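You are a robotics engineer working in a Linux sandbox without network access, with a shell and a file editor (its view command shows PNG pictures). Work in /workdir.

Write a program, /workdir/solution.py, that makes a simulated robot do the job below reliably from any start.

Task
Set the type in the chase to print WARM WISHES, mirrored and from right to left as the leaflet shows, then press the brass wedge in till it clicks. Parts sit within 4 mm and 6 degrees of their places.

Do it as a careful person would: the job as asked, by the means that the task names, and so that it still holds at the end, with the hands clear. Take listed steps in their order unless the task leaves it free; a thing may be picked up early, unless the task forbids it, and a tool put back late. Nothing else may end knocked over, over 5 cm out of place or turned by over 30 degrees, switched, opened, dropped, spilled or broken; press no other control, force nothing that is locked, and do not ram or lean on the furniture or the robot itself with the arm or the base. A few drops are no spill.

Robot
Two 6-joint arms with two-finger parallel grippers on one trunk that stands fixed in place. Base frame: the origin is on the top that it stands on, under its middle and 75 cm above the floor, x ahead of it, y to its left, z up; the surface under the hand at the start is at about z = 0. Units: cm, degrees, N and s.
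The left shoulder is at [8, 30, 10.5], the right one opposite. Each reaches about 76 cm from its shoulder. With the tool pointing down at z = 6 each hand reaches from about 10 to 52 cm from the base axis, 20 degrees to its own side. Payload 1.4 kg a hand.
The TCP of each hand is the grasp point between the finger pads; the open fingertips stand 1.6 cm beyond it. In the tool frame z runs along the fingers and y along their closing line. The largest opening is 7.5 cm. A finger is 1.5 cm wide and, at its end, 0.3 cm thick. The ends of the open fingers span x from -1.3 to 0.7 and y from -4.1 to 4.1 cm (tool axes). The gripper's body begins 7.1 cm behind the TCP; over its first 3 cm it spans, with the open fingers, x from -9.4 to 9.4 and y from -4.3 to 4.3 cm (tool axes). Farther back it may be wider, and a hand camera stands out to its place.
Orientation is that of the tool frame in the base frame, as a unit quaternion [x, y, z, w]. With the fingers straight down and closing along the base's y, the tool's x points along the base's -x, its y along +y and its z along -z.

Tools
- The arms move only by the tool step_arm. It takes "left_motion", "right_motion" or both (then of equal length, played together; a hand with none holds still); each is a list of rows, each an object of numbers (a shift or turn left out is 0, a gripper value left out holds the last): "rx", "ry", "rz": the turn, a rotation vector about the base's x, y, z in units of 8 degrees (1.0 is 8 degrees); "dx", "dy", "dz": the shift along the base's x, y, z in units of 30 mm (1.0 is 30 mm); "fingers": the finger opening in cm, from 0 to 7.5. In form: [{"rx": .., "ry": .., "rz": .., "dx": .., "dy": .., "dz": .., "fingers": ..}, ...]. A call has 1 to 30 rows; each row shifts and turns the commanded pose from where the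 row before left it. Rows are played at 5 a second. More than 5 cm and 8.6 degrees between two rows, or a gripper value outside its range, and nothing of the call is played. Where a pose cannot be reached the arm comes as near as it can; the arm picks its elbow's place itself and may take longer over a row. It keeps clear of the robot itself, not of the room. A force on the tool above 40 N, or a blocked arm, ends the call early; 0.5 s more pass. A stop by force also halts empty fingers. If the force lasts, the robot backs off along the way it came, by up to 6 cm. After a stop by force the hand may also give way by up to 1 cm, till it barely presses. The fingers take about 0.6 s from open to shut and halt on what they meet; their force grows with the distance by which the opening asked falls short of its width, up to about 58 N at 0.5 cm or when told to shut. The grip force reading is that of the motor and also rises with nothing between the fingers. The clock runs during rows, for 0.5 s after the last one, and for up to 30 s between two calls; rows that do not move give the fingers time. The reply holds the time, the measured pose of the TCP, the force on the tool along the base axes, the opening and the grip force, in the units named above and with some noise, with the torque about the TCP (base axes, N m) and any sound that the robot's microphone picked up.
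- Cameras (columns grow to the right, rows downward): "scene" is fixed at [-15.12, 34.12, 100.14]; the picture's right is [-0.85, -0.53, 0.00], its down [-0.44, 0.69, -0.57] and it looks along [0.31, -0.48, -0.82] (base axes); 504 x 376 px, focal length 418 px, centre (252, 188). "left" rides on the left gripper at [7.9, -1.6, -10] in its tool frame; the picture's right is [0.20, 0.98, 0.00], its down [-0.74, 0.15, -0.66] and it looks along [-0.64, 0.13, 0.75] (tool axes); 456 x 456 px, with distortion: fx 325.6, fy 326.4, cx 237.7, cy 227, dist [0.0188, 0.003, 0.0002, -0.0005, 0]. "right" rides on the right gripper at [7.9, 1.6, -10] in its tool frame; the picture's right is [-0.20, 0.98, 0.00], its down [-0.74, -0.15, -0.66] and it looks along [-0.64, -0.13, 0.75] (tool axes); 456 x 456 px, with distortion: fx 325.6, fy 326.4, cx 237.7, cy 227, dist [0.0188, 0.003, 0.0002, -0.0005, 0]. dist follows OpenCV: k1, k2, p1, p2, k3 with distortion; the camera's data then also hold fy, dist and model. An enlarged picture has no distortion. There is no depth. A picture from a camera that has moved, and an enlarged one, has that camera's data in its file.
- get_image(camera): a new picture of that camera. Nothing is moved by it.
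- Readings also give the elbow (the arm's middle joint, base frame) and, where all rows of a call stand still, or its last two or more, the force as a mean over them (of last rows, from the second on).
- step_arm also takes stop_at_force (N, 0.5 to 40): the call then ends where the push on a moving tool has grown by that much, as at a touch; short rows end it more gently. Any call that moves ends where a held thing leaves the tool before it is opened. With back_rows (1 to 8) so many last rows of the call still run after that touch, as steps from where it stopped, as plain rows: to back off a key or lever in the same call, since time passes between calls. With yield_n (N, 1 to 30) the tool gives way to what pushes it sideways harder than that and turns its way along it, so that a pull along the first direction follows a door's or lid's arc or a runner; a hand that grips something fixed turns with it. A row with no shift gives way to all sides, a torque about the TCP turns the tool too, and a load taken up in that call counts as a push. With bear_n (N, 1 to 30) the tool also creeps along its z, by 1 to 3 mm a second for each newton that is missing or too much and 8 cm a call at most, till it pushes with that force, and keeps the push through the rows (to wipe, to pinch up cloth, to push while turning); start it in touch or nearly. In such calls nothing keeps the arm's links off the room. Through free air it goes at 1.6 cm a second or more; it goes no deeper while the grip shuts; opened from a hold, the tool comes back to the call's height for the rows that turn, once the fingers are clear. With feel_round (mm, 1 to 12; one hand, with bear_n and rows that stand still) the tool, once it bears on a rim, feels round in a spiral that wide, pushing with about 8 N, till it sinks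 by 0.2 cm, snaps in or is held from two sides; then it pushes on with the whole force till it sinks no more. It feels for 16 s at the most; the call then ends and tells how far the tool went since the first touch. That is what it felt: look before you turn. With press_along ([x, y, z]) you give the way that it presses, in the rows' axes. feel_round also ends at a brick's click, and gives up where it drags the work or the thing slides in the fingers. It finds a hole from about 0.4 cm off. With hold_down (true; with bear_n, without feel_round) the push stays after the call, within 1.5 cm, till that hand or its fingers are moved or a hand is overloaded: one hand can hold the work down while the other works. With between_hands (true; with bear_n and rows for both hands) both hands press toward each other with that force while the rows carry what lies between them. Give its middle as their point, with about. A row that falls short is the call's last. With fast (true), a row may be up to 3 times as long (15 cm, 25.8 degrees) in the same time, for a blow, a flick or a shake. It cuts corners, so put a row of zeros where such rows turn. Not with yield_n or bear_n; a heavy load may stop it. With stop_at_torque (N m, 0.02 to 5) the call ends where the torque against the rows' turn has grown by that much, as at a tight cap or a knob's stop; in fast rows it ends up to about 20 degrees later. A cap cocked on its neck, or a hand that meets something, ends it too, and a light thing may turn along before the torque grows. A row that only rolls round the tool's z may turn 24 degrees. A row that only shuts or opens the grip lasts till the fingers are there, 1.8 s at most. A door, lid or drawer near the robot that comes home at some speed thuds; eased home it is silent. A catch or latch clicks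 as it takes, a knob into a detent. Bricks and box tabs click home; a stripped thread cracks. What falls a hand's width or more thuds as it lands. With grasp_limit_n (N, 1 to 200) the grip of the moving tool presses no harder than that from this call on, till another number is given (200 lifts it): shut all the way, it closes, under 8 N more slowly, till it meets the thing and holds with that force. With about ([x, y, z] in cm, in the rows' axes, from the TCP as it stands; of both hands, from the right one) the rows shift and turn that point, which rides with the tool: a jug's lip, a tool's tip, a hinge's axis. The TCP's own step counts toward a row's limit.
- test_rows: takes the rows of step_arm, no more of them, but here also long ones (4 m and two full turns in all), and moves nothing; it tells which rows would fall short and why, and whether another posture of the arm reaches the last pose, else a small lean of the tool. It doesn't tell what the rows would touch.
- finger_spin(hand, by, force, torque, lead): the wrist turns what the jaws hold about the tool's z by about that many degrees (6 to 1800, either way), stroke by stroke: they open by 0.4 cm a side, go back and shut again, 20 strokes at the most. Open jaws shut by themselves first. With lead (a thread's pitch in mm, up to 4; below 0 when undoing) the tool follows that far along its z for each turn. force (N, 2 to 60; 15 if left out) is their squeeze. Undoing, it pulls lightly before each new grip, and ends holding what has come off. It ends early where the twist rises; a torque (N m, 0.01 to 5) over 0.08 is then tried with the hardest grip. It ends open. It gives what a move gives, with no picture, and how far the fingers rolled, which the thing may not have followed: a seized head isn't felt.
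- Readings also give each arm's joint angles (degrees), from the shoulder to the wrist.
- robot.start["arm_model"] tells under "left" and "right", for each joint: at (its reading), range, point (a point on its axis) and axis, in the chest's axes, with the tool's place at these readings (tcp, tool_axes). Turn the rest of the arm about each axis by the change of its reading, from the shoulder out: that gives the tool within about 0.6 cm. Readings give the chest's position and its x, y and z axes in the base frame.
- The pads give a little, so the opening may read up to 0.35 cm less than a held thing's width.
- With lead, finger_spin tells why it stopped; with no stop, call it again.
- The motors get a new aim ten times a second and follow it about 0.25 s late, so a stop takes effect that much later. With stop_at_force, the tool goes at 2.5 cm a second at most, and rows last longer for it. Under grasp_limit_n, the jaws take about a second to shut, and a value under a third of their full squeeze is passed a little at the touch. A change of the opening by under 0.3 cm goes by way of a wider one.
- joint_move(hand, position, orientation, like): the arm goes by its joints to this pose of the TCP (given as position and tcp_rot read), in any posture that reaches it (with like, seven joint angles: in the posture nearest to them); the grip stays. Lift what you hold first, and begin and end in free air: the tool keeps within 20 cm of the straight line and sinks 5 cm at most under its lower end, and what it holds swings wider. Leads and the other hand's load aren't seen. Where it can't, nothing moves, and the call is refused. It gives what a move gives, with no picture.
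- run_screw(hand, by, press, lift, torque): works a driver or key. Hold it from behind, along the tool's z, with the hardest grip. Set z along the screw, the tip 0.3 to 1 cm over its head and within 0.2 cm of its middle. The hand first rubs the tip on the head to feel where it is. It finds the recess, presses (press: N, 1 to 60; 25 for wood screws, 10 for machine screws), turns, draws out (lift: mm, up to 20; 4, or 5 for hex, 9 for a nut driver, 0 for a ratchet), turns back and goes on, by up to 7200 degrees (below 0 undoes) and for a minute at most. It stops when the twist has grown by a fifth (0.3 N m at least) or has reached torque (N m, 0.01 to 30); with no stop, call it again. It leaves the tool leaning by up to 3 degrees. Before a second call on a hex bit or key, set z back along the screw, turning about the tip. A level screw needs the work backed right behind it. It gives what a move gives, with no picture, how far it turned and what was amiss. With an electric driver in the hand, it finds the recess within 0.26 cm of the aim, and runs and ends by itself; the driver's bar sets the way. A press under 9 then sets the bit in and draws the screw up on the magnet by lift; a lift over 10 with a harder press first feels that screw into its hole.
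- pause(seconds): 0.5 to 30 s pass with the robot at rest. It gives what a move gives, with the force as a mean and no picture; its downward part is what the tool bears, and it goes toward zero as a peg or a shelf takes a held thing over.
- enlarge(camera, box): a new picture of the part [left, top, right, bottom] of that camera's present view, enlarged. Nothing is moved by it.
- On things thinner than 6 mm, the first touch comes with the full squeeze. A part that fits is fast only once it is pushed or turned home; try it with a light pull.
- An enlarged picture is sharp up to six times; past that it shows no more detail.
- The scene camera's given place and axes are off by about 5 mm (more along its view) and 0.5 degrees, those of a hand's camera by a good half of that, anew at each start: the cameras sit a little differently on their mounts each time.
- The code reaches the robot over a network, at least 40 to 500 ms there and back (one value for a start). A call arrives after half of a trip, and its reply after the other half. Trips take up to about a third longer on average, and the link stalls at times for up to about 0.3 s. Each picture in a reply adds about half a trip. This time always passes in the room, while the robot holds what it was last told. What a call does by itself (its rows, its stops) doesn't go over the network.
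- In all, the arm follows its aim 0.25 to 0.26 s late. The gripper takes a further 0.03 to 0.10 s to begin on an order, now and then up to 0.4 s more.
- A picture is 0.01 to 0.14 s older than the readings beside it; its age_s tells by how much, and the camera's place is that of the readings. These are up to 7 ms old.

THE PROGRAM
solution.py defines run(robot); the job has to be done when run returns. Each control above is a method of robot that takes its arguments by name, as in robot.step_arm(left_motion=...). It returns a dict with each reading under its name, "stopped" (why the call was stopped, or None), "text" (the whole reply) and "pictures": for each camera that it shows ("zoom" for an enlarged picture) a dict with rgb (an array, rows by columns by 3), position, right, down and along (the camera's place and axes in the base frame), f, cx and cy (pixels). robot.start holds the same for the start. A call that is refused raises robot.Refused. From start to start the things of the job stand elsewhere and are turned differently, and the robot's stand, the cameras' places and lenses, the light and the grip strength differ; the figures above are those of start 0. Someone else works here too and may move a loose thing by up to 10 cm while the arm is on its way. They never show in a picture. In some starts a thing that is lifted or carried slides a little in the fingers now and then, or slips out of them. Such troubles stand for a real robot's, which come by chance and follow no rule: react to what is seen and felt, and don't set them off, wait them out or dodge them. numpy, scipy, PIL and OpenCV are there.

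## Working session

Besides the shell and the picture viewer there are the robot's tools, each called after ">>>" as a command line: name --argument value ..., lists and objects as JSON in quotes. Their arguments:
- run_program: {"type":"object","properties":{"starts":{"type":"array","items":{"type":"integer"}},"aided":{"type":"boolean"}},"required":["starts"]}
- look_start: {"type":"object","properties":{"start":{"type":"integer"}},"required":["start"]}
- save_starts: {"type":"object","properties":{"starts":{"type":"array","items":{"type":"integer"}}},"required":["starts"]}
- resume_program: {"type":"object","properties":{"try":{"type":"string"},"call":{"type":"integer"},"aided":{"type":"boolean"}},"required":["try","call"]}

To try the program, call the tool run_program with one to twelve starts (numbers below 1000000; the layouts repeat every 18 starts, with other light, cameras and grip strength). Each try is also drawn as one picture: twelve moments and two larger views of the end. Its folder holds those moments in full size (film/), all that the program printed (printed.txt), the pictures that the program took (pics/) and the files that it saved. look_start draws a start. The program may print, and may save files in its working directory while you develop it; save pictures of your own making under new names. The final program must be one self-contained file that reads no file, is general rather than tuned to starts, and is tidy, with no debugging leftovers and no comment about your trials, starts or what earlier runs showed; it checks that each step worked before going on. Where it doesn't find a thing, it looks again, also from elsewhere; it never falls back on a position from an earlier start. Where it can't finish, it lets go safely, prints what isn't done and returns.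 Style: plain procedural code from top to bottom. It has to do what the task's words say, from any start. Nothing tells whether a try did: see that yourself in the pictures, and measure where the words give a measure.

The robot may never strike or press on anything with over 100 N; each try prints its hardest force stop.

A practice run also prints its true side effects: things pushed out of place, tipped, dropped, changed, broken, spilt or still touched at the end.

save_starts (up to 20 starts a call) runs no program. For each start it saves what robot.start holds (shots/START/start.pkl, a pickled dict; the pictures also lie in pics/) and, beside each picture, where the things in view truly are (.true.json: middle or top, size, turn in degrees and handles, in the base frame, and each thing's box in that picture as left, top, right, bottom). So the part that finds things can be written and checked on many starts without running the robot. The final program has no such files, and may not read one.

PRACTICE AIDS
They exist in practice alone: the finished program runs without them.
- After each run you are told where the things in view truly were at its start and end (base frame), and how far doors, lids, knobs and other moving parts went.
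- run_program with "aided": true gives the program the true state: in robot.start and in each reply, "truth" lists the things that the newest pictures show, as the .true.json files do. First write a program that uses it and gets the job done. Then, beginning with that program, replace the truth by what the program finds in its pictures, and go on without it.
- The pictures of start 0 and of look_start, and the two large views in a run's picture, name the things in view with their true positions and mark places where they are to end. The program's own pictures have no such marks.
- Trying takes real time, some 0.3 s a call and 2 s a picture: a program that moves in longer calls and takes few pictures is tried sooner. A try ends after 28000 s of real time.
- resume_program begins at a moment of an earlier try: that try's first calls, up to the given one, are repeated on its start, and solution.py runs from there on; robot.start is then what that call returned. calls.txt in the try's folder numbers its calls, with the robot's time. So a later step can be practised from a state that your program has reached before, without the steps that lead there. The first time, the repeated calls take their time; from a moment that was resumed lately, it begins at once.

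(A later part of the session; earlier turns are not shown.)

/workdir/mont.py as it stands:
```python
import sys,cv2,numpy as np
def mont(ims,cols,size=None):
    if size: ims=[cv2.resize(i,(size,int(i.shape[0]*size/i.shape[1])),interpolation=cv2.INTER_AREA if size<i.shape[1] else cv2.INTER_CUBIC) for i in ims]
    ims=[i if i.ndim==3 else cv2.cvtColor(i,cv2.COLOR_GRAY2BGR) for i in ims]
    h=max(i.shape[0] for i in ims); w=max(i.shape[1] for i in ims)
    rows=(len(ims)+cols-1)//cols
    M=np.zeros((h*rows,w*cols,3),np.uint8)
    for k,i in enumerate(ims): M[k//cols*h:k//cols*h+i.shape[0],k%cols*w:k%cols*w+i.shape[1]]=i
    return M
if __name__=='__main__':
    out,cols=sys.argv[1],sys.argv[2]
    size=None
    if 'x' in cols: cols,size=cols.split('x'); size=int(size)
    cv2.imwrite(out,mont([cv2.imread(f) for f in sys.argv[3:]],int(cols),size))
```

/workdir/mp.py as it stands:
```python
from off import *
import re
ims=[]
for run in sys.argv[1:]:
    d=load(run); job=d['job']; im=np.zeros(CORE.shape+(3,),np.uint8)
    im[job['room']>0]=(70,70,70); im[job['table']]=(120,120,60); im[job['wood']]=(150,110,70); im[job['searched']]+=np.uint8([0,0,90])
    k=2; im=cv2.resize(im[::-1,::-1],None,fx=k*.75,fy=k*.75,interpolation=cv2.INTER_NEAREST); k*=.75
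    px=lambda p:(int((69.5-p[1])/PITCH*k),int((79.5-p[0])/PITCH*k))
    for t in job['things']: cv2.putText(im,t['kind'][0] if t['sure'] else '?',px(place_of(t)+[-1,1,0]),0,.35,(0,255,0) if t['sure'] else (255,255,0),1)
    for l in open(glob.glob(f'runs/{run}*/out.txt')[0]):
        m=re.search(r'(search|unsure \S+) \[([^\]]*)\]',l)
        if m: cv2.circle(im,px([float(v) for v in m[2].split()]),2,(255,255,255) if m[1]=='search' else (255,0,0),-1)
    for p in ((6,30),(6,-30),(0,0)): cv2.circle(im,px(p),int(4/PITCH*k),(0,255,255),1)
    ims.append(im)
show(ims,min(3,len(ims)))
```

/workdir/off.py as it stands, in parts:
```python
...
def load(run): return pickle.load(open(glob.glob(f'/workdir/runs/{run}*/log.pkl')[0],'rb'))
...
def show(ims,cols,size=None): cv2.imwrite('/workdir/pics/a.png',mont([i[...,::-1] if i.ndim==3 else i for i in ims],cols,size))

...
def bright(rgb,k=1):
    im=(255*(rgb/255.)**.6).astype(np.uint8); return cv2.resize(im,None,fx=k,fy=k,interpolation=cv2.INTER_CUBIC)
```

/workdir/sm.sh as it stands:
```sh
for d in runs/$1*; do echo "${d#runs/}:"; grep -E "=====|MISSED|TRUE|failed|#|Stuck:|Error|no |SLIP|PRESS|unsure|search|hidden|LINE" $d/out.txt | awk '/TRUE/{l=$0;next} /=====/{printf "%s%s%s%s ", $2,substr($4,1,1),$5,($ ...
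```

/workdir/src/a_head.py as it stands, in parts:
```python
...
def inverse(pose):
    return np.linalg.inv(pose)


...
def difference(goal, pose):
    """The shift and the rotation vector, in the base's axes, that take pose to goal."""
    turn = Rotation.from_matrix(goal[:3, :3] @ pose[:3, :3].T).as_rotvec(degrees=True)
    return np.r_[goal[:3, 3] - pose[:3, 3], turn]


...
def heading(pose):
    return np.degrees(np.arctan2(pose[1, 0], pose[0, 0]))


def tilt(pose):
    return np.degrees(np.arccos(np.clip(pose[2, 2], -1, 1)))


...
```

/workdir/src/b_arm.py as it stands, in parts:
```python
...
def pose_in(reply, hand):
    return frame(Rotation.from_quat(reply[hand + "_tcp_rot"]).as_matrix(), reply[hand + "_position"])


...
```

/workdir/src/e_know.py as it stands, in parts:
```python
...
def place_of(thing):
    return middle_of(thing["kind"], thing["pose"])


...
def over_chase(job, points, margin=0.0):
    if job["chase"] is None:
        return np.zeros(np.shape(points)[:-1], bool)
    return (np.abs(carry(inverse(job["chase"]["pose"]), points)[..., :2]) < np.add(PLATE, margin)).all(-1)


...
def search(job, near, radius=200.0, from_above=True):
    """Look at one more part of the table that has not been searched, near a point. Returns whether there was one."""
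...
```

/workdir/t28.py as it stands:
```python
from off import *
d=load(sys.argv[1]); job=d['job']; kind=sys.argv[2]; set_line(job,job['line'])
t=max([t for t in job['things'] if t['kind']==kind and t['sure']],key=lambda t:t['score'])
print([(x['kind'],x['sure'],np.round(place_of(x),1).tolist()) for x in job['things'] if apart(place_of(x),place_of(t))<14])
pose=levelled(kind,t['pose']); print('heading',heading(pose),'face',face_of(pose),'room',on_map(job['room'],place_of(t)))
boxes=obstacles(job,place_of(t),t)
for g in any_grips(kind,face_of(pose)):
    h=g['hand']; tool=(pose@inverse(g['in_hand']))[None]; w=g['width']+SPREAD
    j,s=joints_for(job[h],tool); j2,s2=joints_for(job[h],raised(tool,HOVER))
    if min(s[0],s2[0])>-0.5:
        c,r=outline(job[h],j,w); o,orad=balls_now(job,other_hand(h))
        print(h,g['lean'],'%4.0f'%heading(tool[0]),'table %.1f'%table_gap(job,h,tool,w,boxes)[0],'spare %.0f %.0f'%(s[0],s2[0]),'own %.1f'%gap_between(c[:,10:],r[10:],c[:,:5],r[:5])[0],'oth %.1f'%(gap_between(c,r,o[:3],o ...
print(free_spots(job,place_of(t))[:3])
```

>>> run_program --starts '[1,3,7,2,4,15]' --aided true

```text
start 1: the program ran to its end; ended at 693 s after 423 calls; force stops 5, the hardest at 42 N; side effects: none; picture: runs/019_start1/film.png
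truly, at the start (base frame, cm): type chase middle [26.5, -13.5, 0.9], turned -90.0 degrees; letter w block middle [9.1, -10.5, 1.2], turned 61.0 degrees; letter a block middle [14.7, -16.5, 1.2], turned -130.0 degrees; letter r block middle [31.0, 5.8, 1.6], turned 34.0 degrees; letter m block middle [14.9, -36.9, 1.2], turned 106.0 degrees; snowflake block middle [44.6, 19.3, 1.2], turned 4.0 degrees; letter w block middle [40.9, -52.9, 1.2], turned 31.0 degrees; letter i block middle [9.7, 8.9, 1.2], turned -98.0 degrees; letter s block middle [38.0, -32.1, 1.6], turned 5.0 degrees; letter h block middle [37.8, -22.4, 1.4], turned -149.0 degrees; letter e block middle [35.1, -8.2, 1.2], turned 84.0 degrees; letter s block middle [16.4, -22.0, 1.2], turned -8.0 degrees; brass wedge middle [40.6, -5.9, 1.6], turned 109.0 degrees; round album tag middle [44.5, 34.0, 1.8], turned -86.0 degrees; paper leaf spray middle [31.0, 32.5, 1.1], turned -90.0 degrees; leaf rest middle [31.0, 32.5, 0.4], turned -90.0 degrees
truly, at the end (base frame, cm): type chase middle [26.5, -13.5, 0.9], turned -90.0 degrees; letter w block middle [26.5, -23.3, 2.0], turned -90.0 degrees; letter a block middle [26.5, -21.1, 2.0], turned -90.0 degrees; letter r block middle [26.5, -19.2, 2.0], turned -90.0 degrees; letter m block middle [26.5, -17.2, 2.0], turned -90.0 degrees; snowflake block middle [26.5, -14.9, 2.0], turned -91.0 degrees; letter w block middle [41.2, -52.7, 1.2], turned 31.0 degrees; letter i block middle [9.7, 8.9, 1.2], turned -98.0 degrees; letter s block middle [38.0, -32.1, 1.6], turned 5.0 degrees; letter h block middle [37.8, -22.4, 1.4], turned -149.0 degrees; letter e block middle [35.1, -8.2, 1.2], turned 84.0 degrees; letter s block middle [16.4, -22.0, 1.2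], turned -8.0 degrees; brass wedge middle [40.6, -5.9, 1.6], turned 109.0 degrees; letter t block middle [30.5, -38.9, 1.6], turned -90.0 degrees; red type tray middle [30.5, -38.9, 0.4], turned -92.0 degrees; paper leaf spray middle [31.0, 32.5, 1.1], turned -90.0 degrees
CRASH Stuck('part W would not go into the line')
666

start 3: the program ran to its end; ended at 1097 s after 717 calls; force stops 0; side effects: none; picture: runs/019_start3/film.png
truly, at the start (base frame, cm): type chase middle [28.9, -13.4, 0.9], turned -95.0 degrees; letter w block middle [26.6, 7.5, 1.6], turned -96.0 degrees; letter a block middle [39.5, -8.3, 1.2], turned -13.0 degrees; letter r block middle [45.7, 19.5, 1.2], turned 89.0 degrees; letter m block middle [16.6, -33.7, 1.2], turned -96.0 degrees; snowflake block middle [44.6, -2.7, 1.2], turned -64.0 degrees; letter w block middle [17.4, -4.5, 1.2], turned -123.0 degrees; letter i block middle [9.0, 7.0, 1.2], turned 88.0 degrees; letter s block middle [38.6, -36.7, 1.6], turned -102.0 degrees; letter h block middle [37.9, -44.6, 1.6], turned 57.0 degrees; letter e block middle [35.0, 6.3, 1.6], turned 30.0 degrees; brass wedge middle [40.0, -1.5, 1.6], turned -80.0 degrees; round album tag middle [44.5, 34.0, 1.8], turned -86.0 degrees; paper leaf spray middle [31.0, 32.5, 1.1], turned -90.0 degrees; leaf rest middle [31.0, 32.5, 0.4], turned -90.0 degrees; snowflake stud middle [32.8, 39.5, 0.4], turned -90.0 degrees
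truly, at the end (base frame, cm): type chase middle [28.9, -13.4, 0.9], turned -95.0 degrees; letter w block middle [28.1, -23.2, 2.0], turned -95.0 degrees; letter a block middle [28.3, -20.9, 2.0], turned -95.0 degrees; letter r block middle [28.4, -19.1, 2.0], turned -95.0 degrees; letter m block middle [28.6, -17.1, 2.0], turned -95.0 degrees; snowflake block middle [28.7, -14.8, 2.0], turned 85.0 degrees; letter w block middle [28.9, -12.5, 2.0], turned -94.0 degrees; letter s block middle [29.2, -9.5, 2.0], turned -94.0 degrees; letter h block middle [29.3, -7.9, 2.0], turned -94.0 degrees; letter e block middle [29.4, -6.2, 2.0], turned -95.0 degrees; letter s block middle [23.8, -53.1, 1.2], turned -65.0 degrees; letter n block middle [23.5, 11.5, 1.6], turned -94.0 degrees; green type tray middle [29.5, 11.5, 0.4], turned -90.0 degrees; letter t block middle [31.2, -40.5, 1.6], turned -87.0 degrees; red type tray middle [31.2, -40.5, 0.4], turned -89.0 degrees; printed proof card middle [40.5, -18.0, 0.1], turned -93.0 degrees
CRASH Stuck('part S would not go into the line')
1063

start 7: the program ran to its end; ended at 1236 s after 779 calls; force stops 0; side effects: none; picture: runs/019_start7/film.png
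truly, at the start (base frame, cm): type chase middle [26.0, -12.2, 0.9], turned -89.0 degrees; letter w block middle [50.1, 11.2, 1.2], turned 7.0 degrees; letter a block middle [5.2, -44.9, 1.2], turned 79.0 degrees; letter r block middle [44.4, -2.1, 1.2], turned 8.0 degrees; letter w block middle [33.9, -23.8, 1.2], turned -13.0 degrees; letter i block middle [18.2, -1.3, 1.2], turned 21.0 degrees; letter s block middle [16.7, -21.0, 1.2], turned 47.0 degrees; letter h block middle [43.4, -38.0, 1.2], turned -91.0 degrees; letter e block middle [9.8, -0.3, 1.2], turned 9.0 degrees; letter s block middle [33.2, -16.3, 1.2], turned 135.0 degrees; brass wedge middle [33.5, -11.1, 1.6], turned -37.0 degrees; round album tag middle [44.5, 34.0, 1.8], turned -86.0 degrees; paper leaf spray middle [31.0, 32.5, 1.1], turned -90.0 degrees; leaf rest middle [31.0, 32.5, 0.4], turned -90.0 degrees; snowflake stud middle [32.8, 39.5, 0.4], turned -90.0 degrees; printed proof card middle [40.5, -18.0, 0.1], turned -93.0 degrees
truly, at the end (base frame, cm): type chase middle [26.0, -12.2, 0.9], turned -89.0 degrees; letter w block middle [26.0, -11.3, 2.0], turned -89.0 degrees; letter a block middle [26.1, -19.8, 2.0], turned -89.0 degrees; letter r block middle [26.1, -17.9, 2.0], turned -89.0 degrees; letter m block middle [26.0, -15.9, 2.0], turned -89.0 degrees; snowflake block middle [26.0, -13.7, 2.0], turned -89.0 degrees; letter w block middle [26.2, -22.0, 2.0], turned -89.0 degrees; letter i block middle [25.9, -9.6, 2.0], turned 91.0 degrees; letter s block middle [25.8, -3.6, 2.0], turned -89.0 degrees; letter h block middle [25.9, -6.7, 2.0], turned -89.0 degrees; letter e block middle [25.9, -5.1, 2.0], turned -89.0 degrees; letter s block middle [25.9, -8.3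, 2.0], turned -89.0 degrees; brass wedge middle [26.3, -2.1, 2.8], turned 94.0 degrees; letter o block middle [35.5, 11.5, 1.6], turned -96.0 degrees; round album tag middle [44.5, 34.0, 1.8], turned -86.0 degrees; green type tray middle [29.5, 11.5, 0.4], turned -90.0 degrees
CRASH Stuck('part wedge would not go into the line')
1227

start 2: the program ran to its end; ended at 381 s after 314 calls; force stops 0; side effects: none; picture: runs/019_start2/film.png
truly, at the start (base frame, cm): type chase middle [30.4, -25.9, 1.0], turned -2.0 degrees; letter w block middle [51.6, 1.1, 1.2], turned 108.0 degrees; letter a block middle [23.4, -44.5, 1.6], turned -35.0 degrees; letter r block middle [34.0, 8.4, 1.2], turned -112.0 degrees; letter m block middle [35.4, -53.0, 1.6], turned -81.0 degrees; snowflake block middle [26.3, -10.0, 1.2], turned -46.0 degrees; letter w block middle [27.4, -34.6, 1.2], turned -89.0 degrees; letter i block middle [44.3, -16.9, 1.2], turned 12.0 degrees; letter s block middle [32.5, -36.5, 1.2], turned 158.0 degrees; letter h block middle [46.6, -52.3, 1.2], turned 52.0 degrees; letter e block middle [24.5, 15.7, 0.7], turned 76.0 degrees; letter s block middle [10.8, -49.1, 1.2], turned 152.0 degrees; brass wedge middle [34.4, -15.1, 1.6], turned -136.0 degrees; round album tag middle [44.5, 24.0, 1.8], turned -86.0 degrees; printed proof card middle [40.7, -27.4, 0.1], turned -91.0 degrees; snowflake stud middle [32.8, 29.5, 0.4], turned -90.0 degrees
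truly, at the end (base frame, cm): type chase middle [30.4, -25.9, 1.0], turned -2.0 degrees; letter w block middle [61.5, 2.1, 1.2], turned 106.0 degrees; letter a block middle [37.9, -26.2, 2.1], turned -3.0 degrees; letter r block middle [35.9, -26.2, 2.1], turned -2.0 degrees; letter m block middle [35.4, -53.0, 1.6], turned -81.0 degrees; snowflake block middle [26.3, -10.0, 1.2], turned -46.0 degrees; letter w block middle [40.2, -26.2, 2.1], turned -2.0 degrees; letter i block middle [44.3, -16.9, 1.2], turned 12.0 degrees; letter h block middle [46.6, -52.3, 1.2], turned 52.0 degrees; letter e block middle [24.5, 15.7, 0.7], turned 76.0 degrees; letter s block middle [10.8, -49.1, 1.2], turned 152.0 degrees; brass wedge middle [34.4, -15.1, 1.6], turned -136.0 degrees; letter t block middle [31.4, -49.4, 1.6], turned -87.0 degrees; red type tray middle [31.4, -49.4, 0.4], turned -89.0 degrees; snowflake stud middle [27.5, 29.5, 0.4], turned -90.0 degrees; snowflake stud middle [32.8, 29.5, 0.4], turned -90.0 degrees
CRASH Stuck('part M would not go into the line')
412

start 4: the program ran to its end; ended at 61 s after 43 calls; force stops 0; side effects: none; picture: runs/019_start4/film.png
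truly, at the start (base frame, cm): type chase middle [23.0, -3.0, 0.9], turned -85.0 degrees; letter w block middle [43.5, -4.4, 1.4], turned 64.0 degrees; letter a block middle [43.2, -32.9, 1.2], turned -175.0 degrees; letter r block middle [47.2, 23.8, 1.2], turned 73.0 degrees; letter m block middle [16.4, -36.4, 1.2], turned -144.0 degrees; snowflake block middle [35.6, 36.9, 1.2], turned 167.0 degrees; letter w block middle [35.5, -32.6, 1.6], turned -111.0 degrees; letter i block middle [15.7, 15.6, 1.2], turned 66.0 degrees; letter s block middle [35.8, -9.9, 1.2], turned 122.0 degrees; letter h block middle [36.1, 2.2, 1.2], turned -92.0 degrees; letter e block middle [44.0, 31.7, 1.2], turned 111.0 degrees; letter s block middle [13.1, -29.5, 1.2], turned 16.0 degrees; letter o block middle [35.5, 21.5, 1.6], turned -96.0 degrees; letter t block middle [28.5, -28.2, 1.6], turned -95.0 degrees; red type tray middle [28.5, -28.2, 0.4], turned -97.0 degrees; green type tray middle [29.5, 21.5, 0.4], turned -90.0 degrees
truly, at the end (base frame, cm): type chase middle [23.0, -3.0, 0.9], turned -85.0 degrees; letter w block middle [43.5, -4.4, 1.4], turned 64.0 degrees; letter r block middle [47.2, 23.8, 1.2], turned 73.0 degrees; letter m block middle [16.4, -36.4, 1.2], turned -144.0 degrees; snowflake block middle [35.6, 36.9, 1.2], turned 167.0 degrees; letter i block middle [15.7, 15.6, 1.2], turned 66.0 degrees; letter s block middle [35.8, -9.9, 1.2], turned 122.0 degrees; letter h block middle [36.1, 2.2, 1.2], turned -92.0 degrees; letter e block middle [44.0, 31.7, 1.2], turned 111.0 degrees; letter s block middle [13.1, -29.5, 1.2], turned 16.0 degrees; brass wedge middle [40.3, 8.5, 1.6], turned -76.0 degrees; letter o block middle [35.5, 21.5,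 1.6], turned -96.0 degrees; green type tray middle [29.5, 21.5, 0.4], turned -90.0 degrees; round album tag middle [44.5, 44.0, 1.8], turned -86.0 degrees; paper leaf spray middle [31.0, 42.5, 1.1], turned -90.0 degrees; leaf rest middle [31.0, 42.5, 0.4], turned -90.0 degrees
CRASH Stuck('the chase is not to be found')
87

start 15: the program ran to its end; ended at 867 s after 720 calls; force stops 0; side effects: none; picture: runs/019_start15/film.png
truly, at the start (base frame, cm): type chase middle [27.9, -12.3, 0.9], turned -88.0 degrees; letter w block middle [36.2, -5.4, 1.2], turned -27.0 degrees; letter a block middle [18.2, -3.6, 1.2], turned -123.0 degrees; letter r block middle [43.2, 13.1, 1.2], turned -31.0 degrees; letter m block middle [40.3, -22.9, 1.4], turned 2.0 degrees; snowflake block middle [31.5, 15.8, 1.6], turned -134.0 degrees; letter w block middle [36.8, -35.7, 1.6], turned 155.0 degrees; letter i block middle [38.2, 23.5, 1.2], turned 105.0 degrees; letter s block middle [11.7, -41.3, 1.2], turned 103.0 degrees; letter h block middle [39.2, -30.0, 1.6], turned 156.0 degrees; letter e block middle [41.4, -5.8, 1.2], turned -34.0 degrees; letter s block middle [18.2, -41.4, 1.2], turned -145.0 degrees; brass wedge middle [45.3, -9.1, 0.7], turned -130.0 degrees; round album tag middle [44.5, 34.0, 1.8], turned -86.0 degrees; paper leaf spray middle [31.0, 32.5, 1.1], turned -90.0 degrees; leaf rest middle [31.0, 32.5, 0.4], turned -90.0 degrees
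truly, at the end (base frame, cm): type chase middle [27.9, -12.3, 0.9], turned -88.0 degrees; letter w block middle [28.1, -22.1, 2.0], turned -88.0 degrees; letter a block middle [28.1, -19.8, 2.0], turned -88.0 degrees; letter r block middle [28.1, -18.0, 2.0], turned -88.0 degrees; letter m block middle [28.0, -16.0, 2.0], turned -88.0 degrees; snowflake block middle [28.0, -13.7, 2.0], turned -88.0 degrees; letter w block middle [27.9, -11.4, 2.0], turned -88.0 degrees; letter i block middle [27.8, -9.6, 2.0], turned 92.0 degrees; letter s block middle [27.6, -3.6, 2.0], turned -87.0 degrees; letter h block middle [27.8, -6.7, 2.0], turned -88.0 degrees; letter e block middle [27.7, -5.1, 2.0], turned -88.0 degrees; letter s block middle [27.8, -8.4, 2.0], turned -88.0 degrees; brass wedge middle [27.6, -1.9, 2.4], turned -88.0 degrees; paper rose middle [21.5, 33.0, 0.8], turned -90.0 degrees; paper leaf spray middle [31.0, 32.5, 1.1], turned -90.0 degrees; snowflake stud middle [27.5, 39.5, 0.4], turned -90.0 degrees
915
```

```bash
cd /workdir
sh sm.sh 019
```

```text
019_start1:
Wr0 Ar0 PICK Ar0 MISS Rl26 MISS Mr26 HOVER PICK Mr14 uss*l26 MISS MISS ssssNOPLAN NOPLAN sWr0>put PICK NOPLAN sWr0>put PICK NOPLAN sWr0>put PICK NOPLAN sWr0>put PICK NOPLAN sWr0>put PICK NOPLAN sWr0>put PICK NOPLAN sWr0>put PICK Wr43>put { # 335 step_arm stopped in row 5 (right hand): the force on the tool passed its limit at 40 N (the readings ar} PICK NOPLAN sWr0>put PICK NOPLAN sWr0>put PICK NOPLAN sWr0>put PICK Wr43>put { # 366 step_arm stopped in row 1 (right hand): the force on the tool passed its limit at 40 N (the readings ar} PICK NOPLAN sWr0>put PICK Wr43>put HOVER PICK Wr43>put { # 395 step_arm stopped in row 5 (right hand): the force on the tool passed its limit at 42 N (the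 readings ar} PICK NOPLAN sWr0>put PICK Wr43>put { # 414 step_arm stopped in row 2 (right hand): the force on the tool passed its limit at 40 N (the readings ar} { # 420 step_arm stopped in row 1 (right ha
TRUE chase [26.5, -13.5, 0.9] -90.0:  W(9.8) A(7.6) R(5.7) M(3.7) *(1.4,y-1)
019_start15:
Wr0 PICK Wr0 Ar0 Rl26 MISS Mr0 *l14 MISS MISS MISS MISS SET u*r0 sWr0 Il14 MISS MISS Sr0 MISS Hr0 MISS MISS { # 491 step_arm None ["right hand out of reach, approached as far as the arm can: row 1 (row 1: the arm can't } Er0 Sr0>put Sr0 MISS wedger-12>put wedgel-31>put wedger0 MISS MISS SNAP { PRESS 10 [-0.01 0.01 -0.59 0.56 -0.44 0.04] ['heard: snap']} 
TRUE chase [27.9, -12.3, 0.9] -88.0:  W(9.8) A(7.5) R(5.7) M(3.7) *(1.4) W(-0.9) I(-2.7,y-180) S(-8.7,y1) H(-5.6) E(-7.2) S(-3.9) wedge(-10.4,2.4)
019_start2:
sWr26>put PICK Wr14 Ar0 Rl0>put Rr0 Mr14 PICK Mr14 PICK Mr14 PICK Mr14 PICK Mr14 PICK Mr14 PICK Mr14 PICK Mr14 PICK Mr14 PICK Mr14 PICK Mr14 PICK Mr14 PICK Mr14 PICK Mr14 PICK Mr14 PICK Mr14 PICK Mr14 PICK Mr14 PICK Mr14 PICK Mr14 PICK Mr14 PICK Mr14 PICK Mr14 PICK Mr14 PICK Mr14 PICK Mr14 PICK Mr14 PICK Mr14 PICK Mr0 PICK Mr14 PICK {<run_path>.Stuck: part M would not go into the line} 
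TRUE chase [30.4, -25.9, 1.0] -2.0:  A(7.5,y-1) R(5.5) W(9.8)
019_start3:
Wr14 Al36 PICK Al36 uuuuusssssusuuRl0>put uuuuuuuuRl36>put Rr0 Mr-31>put Mr0 *r26>put u*r0 MISS Wr0 MISS MISS Ir0 Sr0 MISS Hr36 PICK Hr36 PICK Hr36 PICK Hr36 PICK Hr36 PICK Hr36 PICK Hr36 PICK Hr36 PICK Hr36 PICK Hr36 PICK Hr36 PICK Hr36 PICK Hr36 PICK Hr36 PICK Hr-12>put Hr0 MISS El14 sNOPLAN sNOPLAN sNOPLAN sNOPLAN sNOPLAN NOPLAN NOPLAN NOPLAN NOPLAN NOPLAN NOPLAN NOPLAN NOPLAN NOPLAN NOPLAN NOPLAN NOPLAN NOPLAN NOPLAN NOPLAN NOPLAN NOPLAN NOPLAN NOPLAN NOPLAN NOPLAN NOPLAN NOPLAN NOPLAN NOPLAN {<run_path>.Stuck: part S would not go into the line} 
TRUE chase [28.9, -13.4, 0.9] -95.0:  W(9.8) A(7.5) R(5.7) M(3.7) *(1.4,y-180) W(-0.9,y1) I(-2.7,y-179) S(-3.9,y1) H(-5.5,y1) E(-7.2)
019_start4:
{<run_path>.Stuck: the chase is not to be found} 

019_start7:
Wr0 ussssNOPLAN sNOPLAN sNOPLAN sNOPLAN sNOPLAN Ar-12>put Ar0 Rl26 Mr0 sus*l14 MISS Wl14 PICK Wl14 MISS Ir0 Sr0 PICK Sr0 MISS Hr14 sEr14 MISS Sr-12>put Sr0 wedger43>put uwedger-31>put wedger43>put uwedger-31>put wedger0 MISS SET NOPLAN sNOPLAN sNOPLAN NOPLAN NOPLAN NOPLAN NOPLAN NOPLAN NOPLAN NOPLAN NOPLAN NOPLAN NOPLAN NOPLAN NOPLAN NOPLAN NOPLAN NOPLAN NOPLAN NOPLAN NOPLAN NOPLAN NOPLAN NOPLAN NOPLAN {<run_path>.Stuck: part wedge would not go into the line} 
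TRUE chase [26.0, -12.2, 0.9] -89.0:  W(-0.9) A(7.6) R(5.7) W(9.8) I(-2.6,y-180) S(-8.7,y-1) H(-5.6) E(-7.2) S(-3.9)
```

```bash
cd /workdir && c() { sed 's/  */ /g' | cut -c1-150; }; echo S2; grep -A3 -m3 "===== M" runs/019_start2/out.txt | c | head -9; echo S3; grep -A3 -m2 "===== H" runs/019_start3/out.txt | c; echo S1; grep -A5 "===== W .* right \(0\|43\) .*41\.[0-9]* *-5" runs/019_start1/out.txt | c | sed -n '1,6p;48,58p'; echo S4; cat runs/019_start4/out.txt | c | head -8
```

```text
S2
===== M 161 right 14 cam -1.0 face 0 [ 34.7 -53.29 1.56] True 255
 sight M sight 1.00 body 0.87 ink 0.61 like 0.87 score 9.79 tan 0.31 brass 0.00 [-0.11 -0.07 0.14 -0.71 0.46 -0.56]
 pick failed
===== M 166 right 14 cam -1.0 face 0 [ 34.62 -53.33 1.63] True 261
 sight M sight 1.00 body 0.87 ink 0.61 like 0.87 score 9.81 tan 0.30 brass 0.00 [ 0.02 0.03 0.05 -0.24 0.11 -0.11]
 pick failed
===== M 171 right 14 cam -1.0 face 0 [ 34.65 -53.29 1.62] True 265
 sight M sight 1.00 body 0.84 ink 0.63 like 0.88 score 9.57 tan 0.30 brass 0.00 [ 0.05 0.06 0.01 -0.11 0.07 -0.07]
 pick failed
S3
===== H 500 right 36 cam 1.0 face 0 [ 37.67 -44.47 1.58] True 806
 sight H sight 1.00 body 0.87 ink 0.67 like 0.82 score 9.36 tan 0.25 brass 0.00 [-0.44 -0.22 0.07 -0.01 -0.01 0.68]
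 pick failed
===== H 506 right 36 cam 1.0 face 0 [ 37.24 -44.89 1.66] True 818
 sight H sight 1.00 body 0.86 ink 0.66 like 0.83 score 9.04 tan 0.25 brass 0.00 [-0.02 -0.03 0.02 -0.58 -0.42 0.83]
 pick failed
===== H 511 right 36 cam 1.0 face 0 [ 37.31 -45.04 1.7 ] True 822
S1
===== W 326 right 43 cam -1.0 face 0 [ 41.59 -53.1 1.41] (array([ 35., -15.]), 0) 518
 sight W sight 1.00 body 0.81 ink 0.89 like 0.83 score 13.17 tan 0.81 brass 0.00 [ 0.08 -0.37 0.3 0.7 -0.94 -1.02]
 sight W sight 1.00 body 0.75 ink 0.83 like 0.75 score 10.91 tan 0.82 brass 0.00 [-0.1 -0.09 -0.1 -0.11 -0.18 -0.06]
 # 335 step_arm stopped in row 5 (right hand): the force on the tool passed its limit at 40 N (the readings are from after the stop); the commanded po
 at [-1.06 -0.73 -1.89 1.44 1.87 -1.25]
 closed 4.2 0.2
S4
chase [22.86 -4.73 0.96] SWATWSHI*E
Traceback (most recent call last):
 File "solution.py", line 1887, in run
 try: work(job)
 ~~~~^^^^^
 File "solution.py", line 1830, in work
 prepare(job)
 ~~~~~~~^^^^^
```

```bash
cd /workdir && c() { sed 's/  */ /g' | cut -c1-150; }; grep -A3 -m2 "===== W .* right 0 .*array" runs/019_start1/out.txt | c; python - <<'E'
from off import *
d=load('019_start1'); L={l['n']:l for l in d['log']}
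for n in (333,334,335): r=L[n]['read']; print(n,L[n]['call'],r['right_position'],r['right_ft_force'],r['right_torque'],heading(pose_in(r,'right')))
ims=[bright(list(L[max(n for n in L if n<335 and L[n]['out'].get('pictures'))]['out']['pictures'].values())[0]['rgb'])]
d=load('019_start4'); P=[l for l in d['log'] if l['out'].get('pictures') and l['args']['camera']!='scene']
print([l['n'] for l in P])
ims+=[bright(list(l['out']['pictures'].values())[0]['rgb']) for l in P[2:4]]
show(ims,3,380)
E
```

```text
===== W 286 right 0 cam -1.0 face 0 [ 40.37 -51.2 0.6 ] (array([ 35., -15.]), 0) 436
 pick failed
 no plan W [ 41.3 -53.46 1.56] 0.7
 search [ 41.5 -53. 0. ]
===== W 292 right 0 cam -1.0 face 0 [ 40.35 -51.19 0.6 ] (array([ 35., -15.]), 0) 448
 pick failed
 no plan W [ 41.33 -53.42 1.52] 0.7
 search [ 41.5 -53. 0. ]
333 step_arm [41.43, -52.23, 6.28] [-1.6, 10.7, 6.0] [-1.36, -0.03, -0.36] 121.03123817864638
334 enlarge [41.43, -52.23, 6.28] [-1.6, 10.7, 6.0] [-1.36, -0.03, -0.36] 121.03123817864638
335 step_arm [41.6, -52.27, 4.33] [1.0, 0.5, -0.3] [-0.02, -0.04, 0.0] 121.10498357924367
[1, 2, 13, 15, 17, 19, 21, 23, 25, 27, 29, 31, 33, 35, 37, 39, 41, 43]
```

View /workdir/pics/a.png

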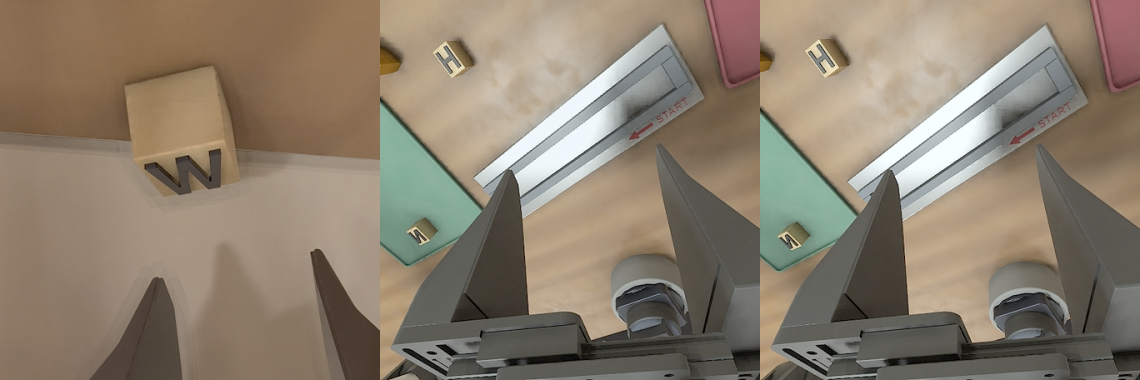

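```bash
cd /workdir
cat > ms.py <<'E'
import re,sys,glob
for f in sorted(glob.glob(f'runs/{sys.argv[1]}*/out.txt')):
    who='';sw=[];led=None;ch=None
    for l in open(f):
        v=re.findall(r'\[([^\]]*)\]',l); v=[[float(x) for x in s.split()] for s in v] if re.search('swe|led|MISSED|chase 0',l) and 'None' not in l else v
        if '=====' in l: p=l.split(); who=p[1][0]+p[3][0]+p[4]
        elif 'sweep' in l or 'swept' in l: sw.append(v[0])
        elif ' led ' in l: led=v[0]
        elif 'chase 0' in l and v: ch=v[0]
        elif 'MISSED' in l or ('final' in l and len(sys.argv)>2):
            print(f[8:-8].replace('_start',''),who,'OK ' if 'final' in l else l.split()[1][:3],'y',' '.join('%.1f'%s[1] for s in sw),'z',' '.join('%.1f'%s[2] for s in sw),'led',led and '%.1f %.1f'%tuple(led[1:3]),'end','%.1f %.1f %.1f'%tuple(v[0][:3]) if 'MISSED' in l else '')
            sw=[];led=None
        elif 'final' in l: sw=[];led=None
E
python ms.py 019
```

```text
1 Ar0 -21 y 0.0 -0.3 -0.3 -0.5 -0.6 z 0.1 -0.1 0.0 0.2 0.2 led -0.1 0.7 end 0.0 -0.1 1.0
1 Rl26 -21 y -0.1 -0.3 -0.4 -0.4 -0.5 z 0.1 -0.1 -0.2 -0.1 0.1 led -0.3 0.8 end 0.2 -0.6 1.1
1 *l26 -21 y 0.0 -0.2 -0.3 -0.4 -0.5 z 0.0 -0.2 -0.3 -0.2 -0.1 led -0.4 0.7 end -0.0 -0.6 1.0
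1 *l26 -21 y -0.1 -0.3 -0.4 -0.4 -0.5 z -0.0 -0.0 -0.1 -0.0 0.0 led -0.4 0.7 end -0.1 -0.6 1.0
15 Rl26 -21 y -0.1 -0.1 -0.4 -0.4 -0.5 z -0.2 -0.2 -0.1 -0.1 -0.1 led -0.3 0.9 end 0.2 -0.3 1.1
15 *l14 -21 y 0.1 -0.1 -0.3 -0.3 -0.4 z -0.1 -0.4 -0.4 -0.3 -0.2 led -0.3 0.8 end 0.1 -0.4 1.0
15 *l14 -21 y -0.1 -0.3 -0.3 -0.4 -0.4 z 0.1 0.0 -0.1 0.1 0.1 led -0.5 0.8 end 0.1 -0.7 1.1
15 *l14 -14 y -0.0 -0.1 -0.3 -0.3 -0.4 z 0.1 0.0 -0.0 -0.1 0.0 led -0.2 1.0 end 0.2 -0.4 1.1
15 *l14 -14 y -0.1 -0.1 -0.4 -0.4 -0.4 z 0.1 -0.1 -0.0 -0.0 -0.0 led -0.5 0.9 end 0.2 -0.7 1.1
15 Il14 -21 y -0.0 -0.2 -0.3 -0.4 -0.4 z 0.1 -0.2 -0.1 -0.0 0.1 led -0.3 0.7 end 0.3 -0.3 0.7
15 Il14 -21 y -0.0 -0.2 -0.3 -0.3 -0.4 z 0.0 -0.2 -0.1 0.1 0.1 led -0.5 0.7 end 0.2 -0.5 0.9
15 Sr0 -21 y 0.1 -0.0 -0.3 -0.4 -0.5 z 0.0 -0.0 -0.1 -0.0 0.1 led 0.0 0.4 end 0.3 -0.1 0.9
15 Hr0 -21 y 0.1 -0.2 -0.3 -0.4 -0.5 z 0.1 -0.1 -0.1 0.1 0.3 led -0.4 0.6 end 0.3 -0.5 0.8
15 Hr0 -21 y -0.1 -0.3 -0.3 -0.4 -0.5 z 0.1 -0.2 -0.1 0.1 0.2 led -0.4 0.6 end 0.1 -0.5 0.8
15 Sr0 -21 y -0.1 -0.3 -0.3 -0.4 -0.5 z -0.2 -0.2 -0.1 0.1 0.1 led -0.4 0.8 end -0.2 -0.5 1.0
15 wr0 -21 y -0.1 -0.3 -0.3 -0.4 -0.5 z -0.1 -0.3 -0.2 -0.0 0.1 led -0.4 0.7 end -0.2 -0.4 1.0
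15 wr0 -21 y 0.0 -0.2 -0.3 -0.4 -0.4 z 0.1 -0.0 -0.1 -0.0 0.1 led -0.3 0.7 end 0.0 -0.3 1.0
3 *r0 -21 y 0.1 -0.1 -0.3 -0.3 -0.5 z 0.1 -0.1 -0.1 0.0 0.2 led -0.1 0.8 end 0.0 -0.0 0.9
3 Wr0 -21 y 0.1 -0.1 -0.3 -0.4 -0.5 z 0.1 -0.1 -0.1 0.0 0.1 led 0.0 0.5 end -0.1 0.1 0.7
3 Wr0 -21 y -0.1 -0.1 -0.4 -0.5 -0.6 z -0.0 -0.1 -0.1 0.1 0.2 led -0.4 0.9 end -0.0 -0.4 1.1
3 Sr0 -21 y -0.1 -0.2 -0.3 -0.4 -0.4 z -0.1 -0.1 -0.1 0.0 0.1 led -0.1 0.7 end -0.3 -0.0 0.7
3 Hr0 -21 y 0.1 -0.3 -0.3 -0.4 -0.5 z 0.1 -0.1 -0.1 0.1 0.1 led -0.2 0.7 end -0.0 -0.3 1.0
7 *l14 -21 y 0.0 -0.2 -0.4 -0.4 -0.5 z 0.1 -0.1 -0.1 -0.0 0.1 led -0.6 0.8 end 0.2 -0.8 1.1
7 Wl14 -21 y 0.1 -0.2 -0.3 -0.3 -0.4 z -0.0 -0.2 -0.2 -0.1 -0.1 led -0.3 0.9 end 0.2 -0.4 1.0
7 Sr0 -21 y -0.0 -0.1 -0.4 -0.5 -0.5 z -0.0 -0.1 -0.1 0.1 0.1 led -0.4 0.6 end -0.1 -0.5 0.8
7 Er14 -21 y 0.1 -0.2 -0.4 -0.5 -0.6 z 0.0 -0.2 -0.1 0.1 0.2 led -0.1 0.3 end 0.5 -0.1 0.7
7 wr0 -21 y 0.0 -0.2 -0.5 -0.6 -0.9 z -0.1 -0.1 -0.1 0.1 0.0 led None end -0.0 -0.5 1.0
```

```bash
cd /workdir && c() { sed 's/  */ /g; s/sight .* score//' | cut -c1-110; }; grep -B13 -A2 "set failed" runs/019_start7/out.txt | grep -v sweep | c; python - <<'E'
from off import *
d=load('019_start7'); job=d['job']; inv=inverse(job['chase']['pose'])
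print([(t['kind'],bool(t['sure']),np.round(difference(inv@t['pose'],np.eye(4)),1).tolist(),round(tilt(t['pose']))) for t in job['things'] if over_chase(job,place_of(t))])
for l in d['log'][600:]:
    if l['out'].get('pictures'):
        t=l['out']['truth']; t=t['things'] if isinstance(t,dict) else t
        w=[(x['centre'],x['yaw'],x['tilt']) for x in t if 'wedge' in x['name']]
        if w and abs(w[0][0][0]-26)<1.5 and l['n']<745: print(l['n'],w,end=' ')
E
python t28.py 019_start3 S | grep -v ^left | awk 'NR<3 || $(NF-2)>-3' | cut -c1-100
```

```text
 swept [-0.18 -0.57 0.03] [ 1. 3. -2.]
 led [ 0.01 -0.27 0.42 -0.64 0.77 -0.57] [0. 5. 2.]
 load  3.15 [ 0.08 -0.03 -0.11 -0.87 1.59 0.11] False
 chase 0.25  19.70 [ 0.19 -0.03 -0.08 -0.44 -0.21 -0.25]
 steer [-0.1 -0.31 0.24 -0.07 0.28 -0.98] [0. 5. 2.]
 steer [-0.1 -0.28 0.22 0. 0.19 -0.65] [1. 3. 2.]
 steer [-0.11 -0.3 0.21 -0.09 0.42 0.07] [1. 3. 4.]
 steer [-0.11 -0.31 0.18 -0.01 0.34 0.16] [-0. 0. 3.]
 load  3.58 [ 0.2 -0.02 -0.2 -0.45 2.63 0.13] True
 chase 0.2  20.09 [-0.04 -0.01 -0.05 -0.08 -0.09 0.07]
 final [ 0.04 -0.3 0.64 0.49 -0.61 0.04] [-0. 0. 3.]
 chase 0.4  19.91 [-0.1 0.02 -0.01 0.86 0.6 0.2 ]
 seat  -0.72 [ 0.02 0. 0.08 0.63 0.64 -0.17]
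 set failed
 examine wedge [25.7 -2.02 1.7 ] 4.266605200835156 9.97048110268745
 examine wedge [25.7 -2.02 1.7 ] 4.266605200835156 9.97048110268745
[('wedge', False, [4.7, 1.7, 0.6, -125.5, -5.2, 127.0], 88), ('wedge', True, [-12.5, 1.0, 0.8, -3.9, 88.5, -3.1], 90)]
690 [([26.0, 0.0, 9.1], 91.0, 1)] 694 [([25.6, -2.2, 5.3], 92.0, 20)] 705 [([25.4, -2.0, 6.0], 92.0, 21)] 714 [([25.5, -2.3, 3.4], 91.0, 2)] 718 [([25.6, -2.3, 3.4], 92.0, 3)] 723 [([26.3, -2.1, 2.8], 94.0, 51)] 725 [([26.3, -2.1, 2.8], 94.0, 51)] 727 [([26.3, -2.1, 2.8], 94.0, 51)] 729 [([26.3, -2.1, 2.8], 94.0, 51)] 732 [([26.3, -2.1, 2.8], 94.0, 51)] 733 [([26.3, -2.1, 2.8], 94.0, 51)] 735 [([26.3, -2.1, 2.8], 94.0, 51)] 737 [([26.3, -2.1, 2.8], 94.0, 51)] 739 [([26.3, -2.1, 2.8], 94.0, 51)] 741 [([26.3, -2.1, 2.8], 94.0, 51)] 743 [([26.3, -2.1, 2.8], 94.0, 51)] [('S', np.True_, [24.3, -54.0, 1.5])]
heading -61.9587290152145 face 0 room 2.0
right -31 -152 table 1.9 spare 22 9 own 15.8 oth 48.6 wall -2.2 hover -3.1
 [ 20.5  -2.5   0. ]]
```

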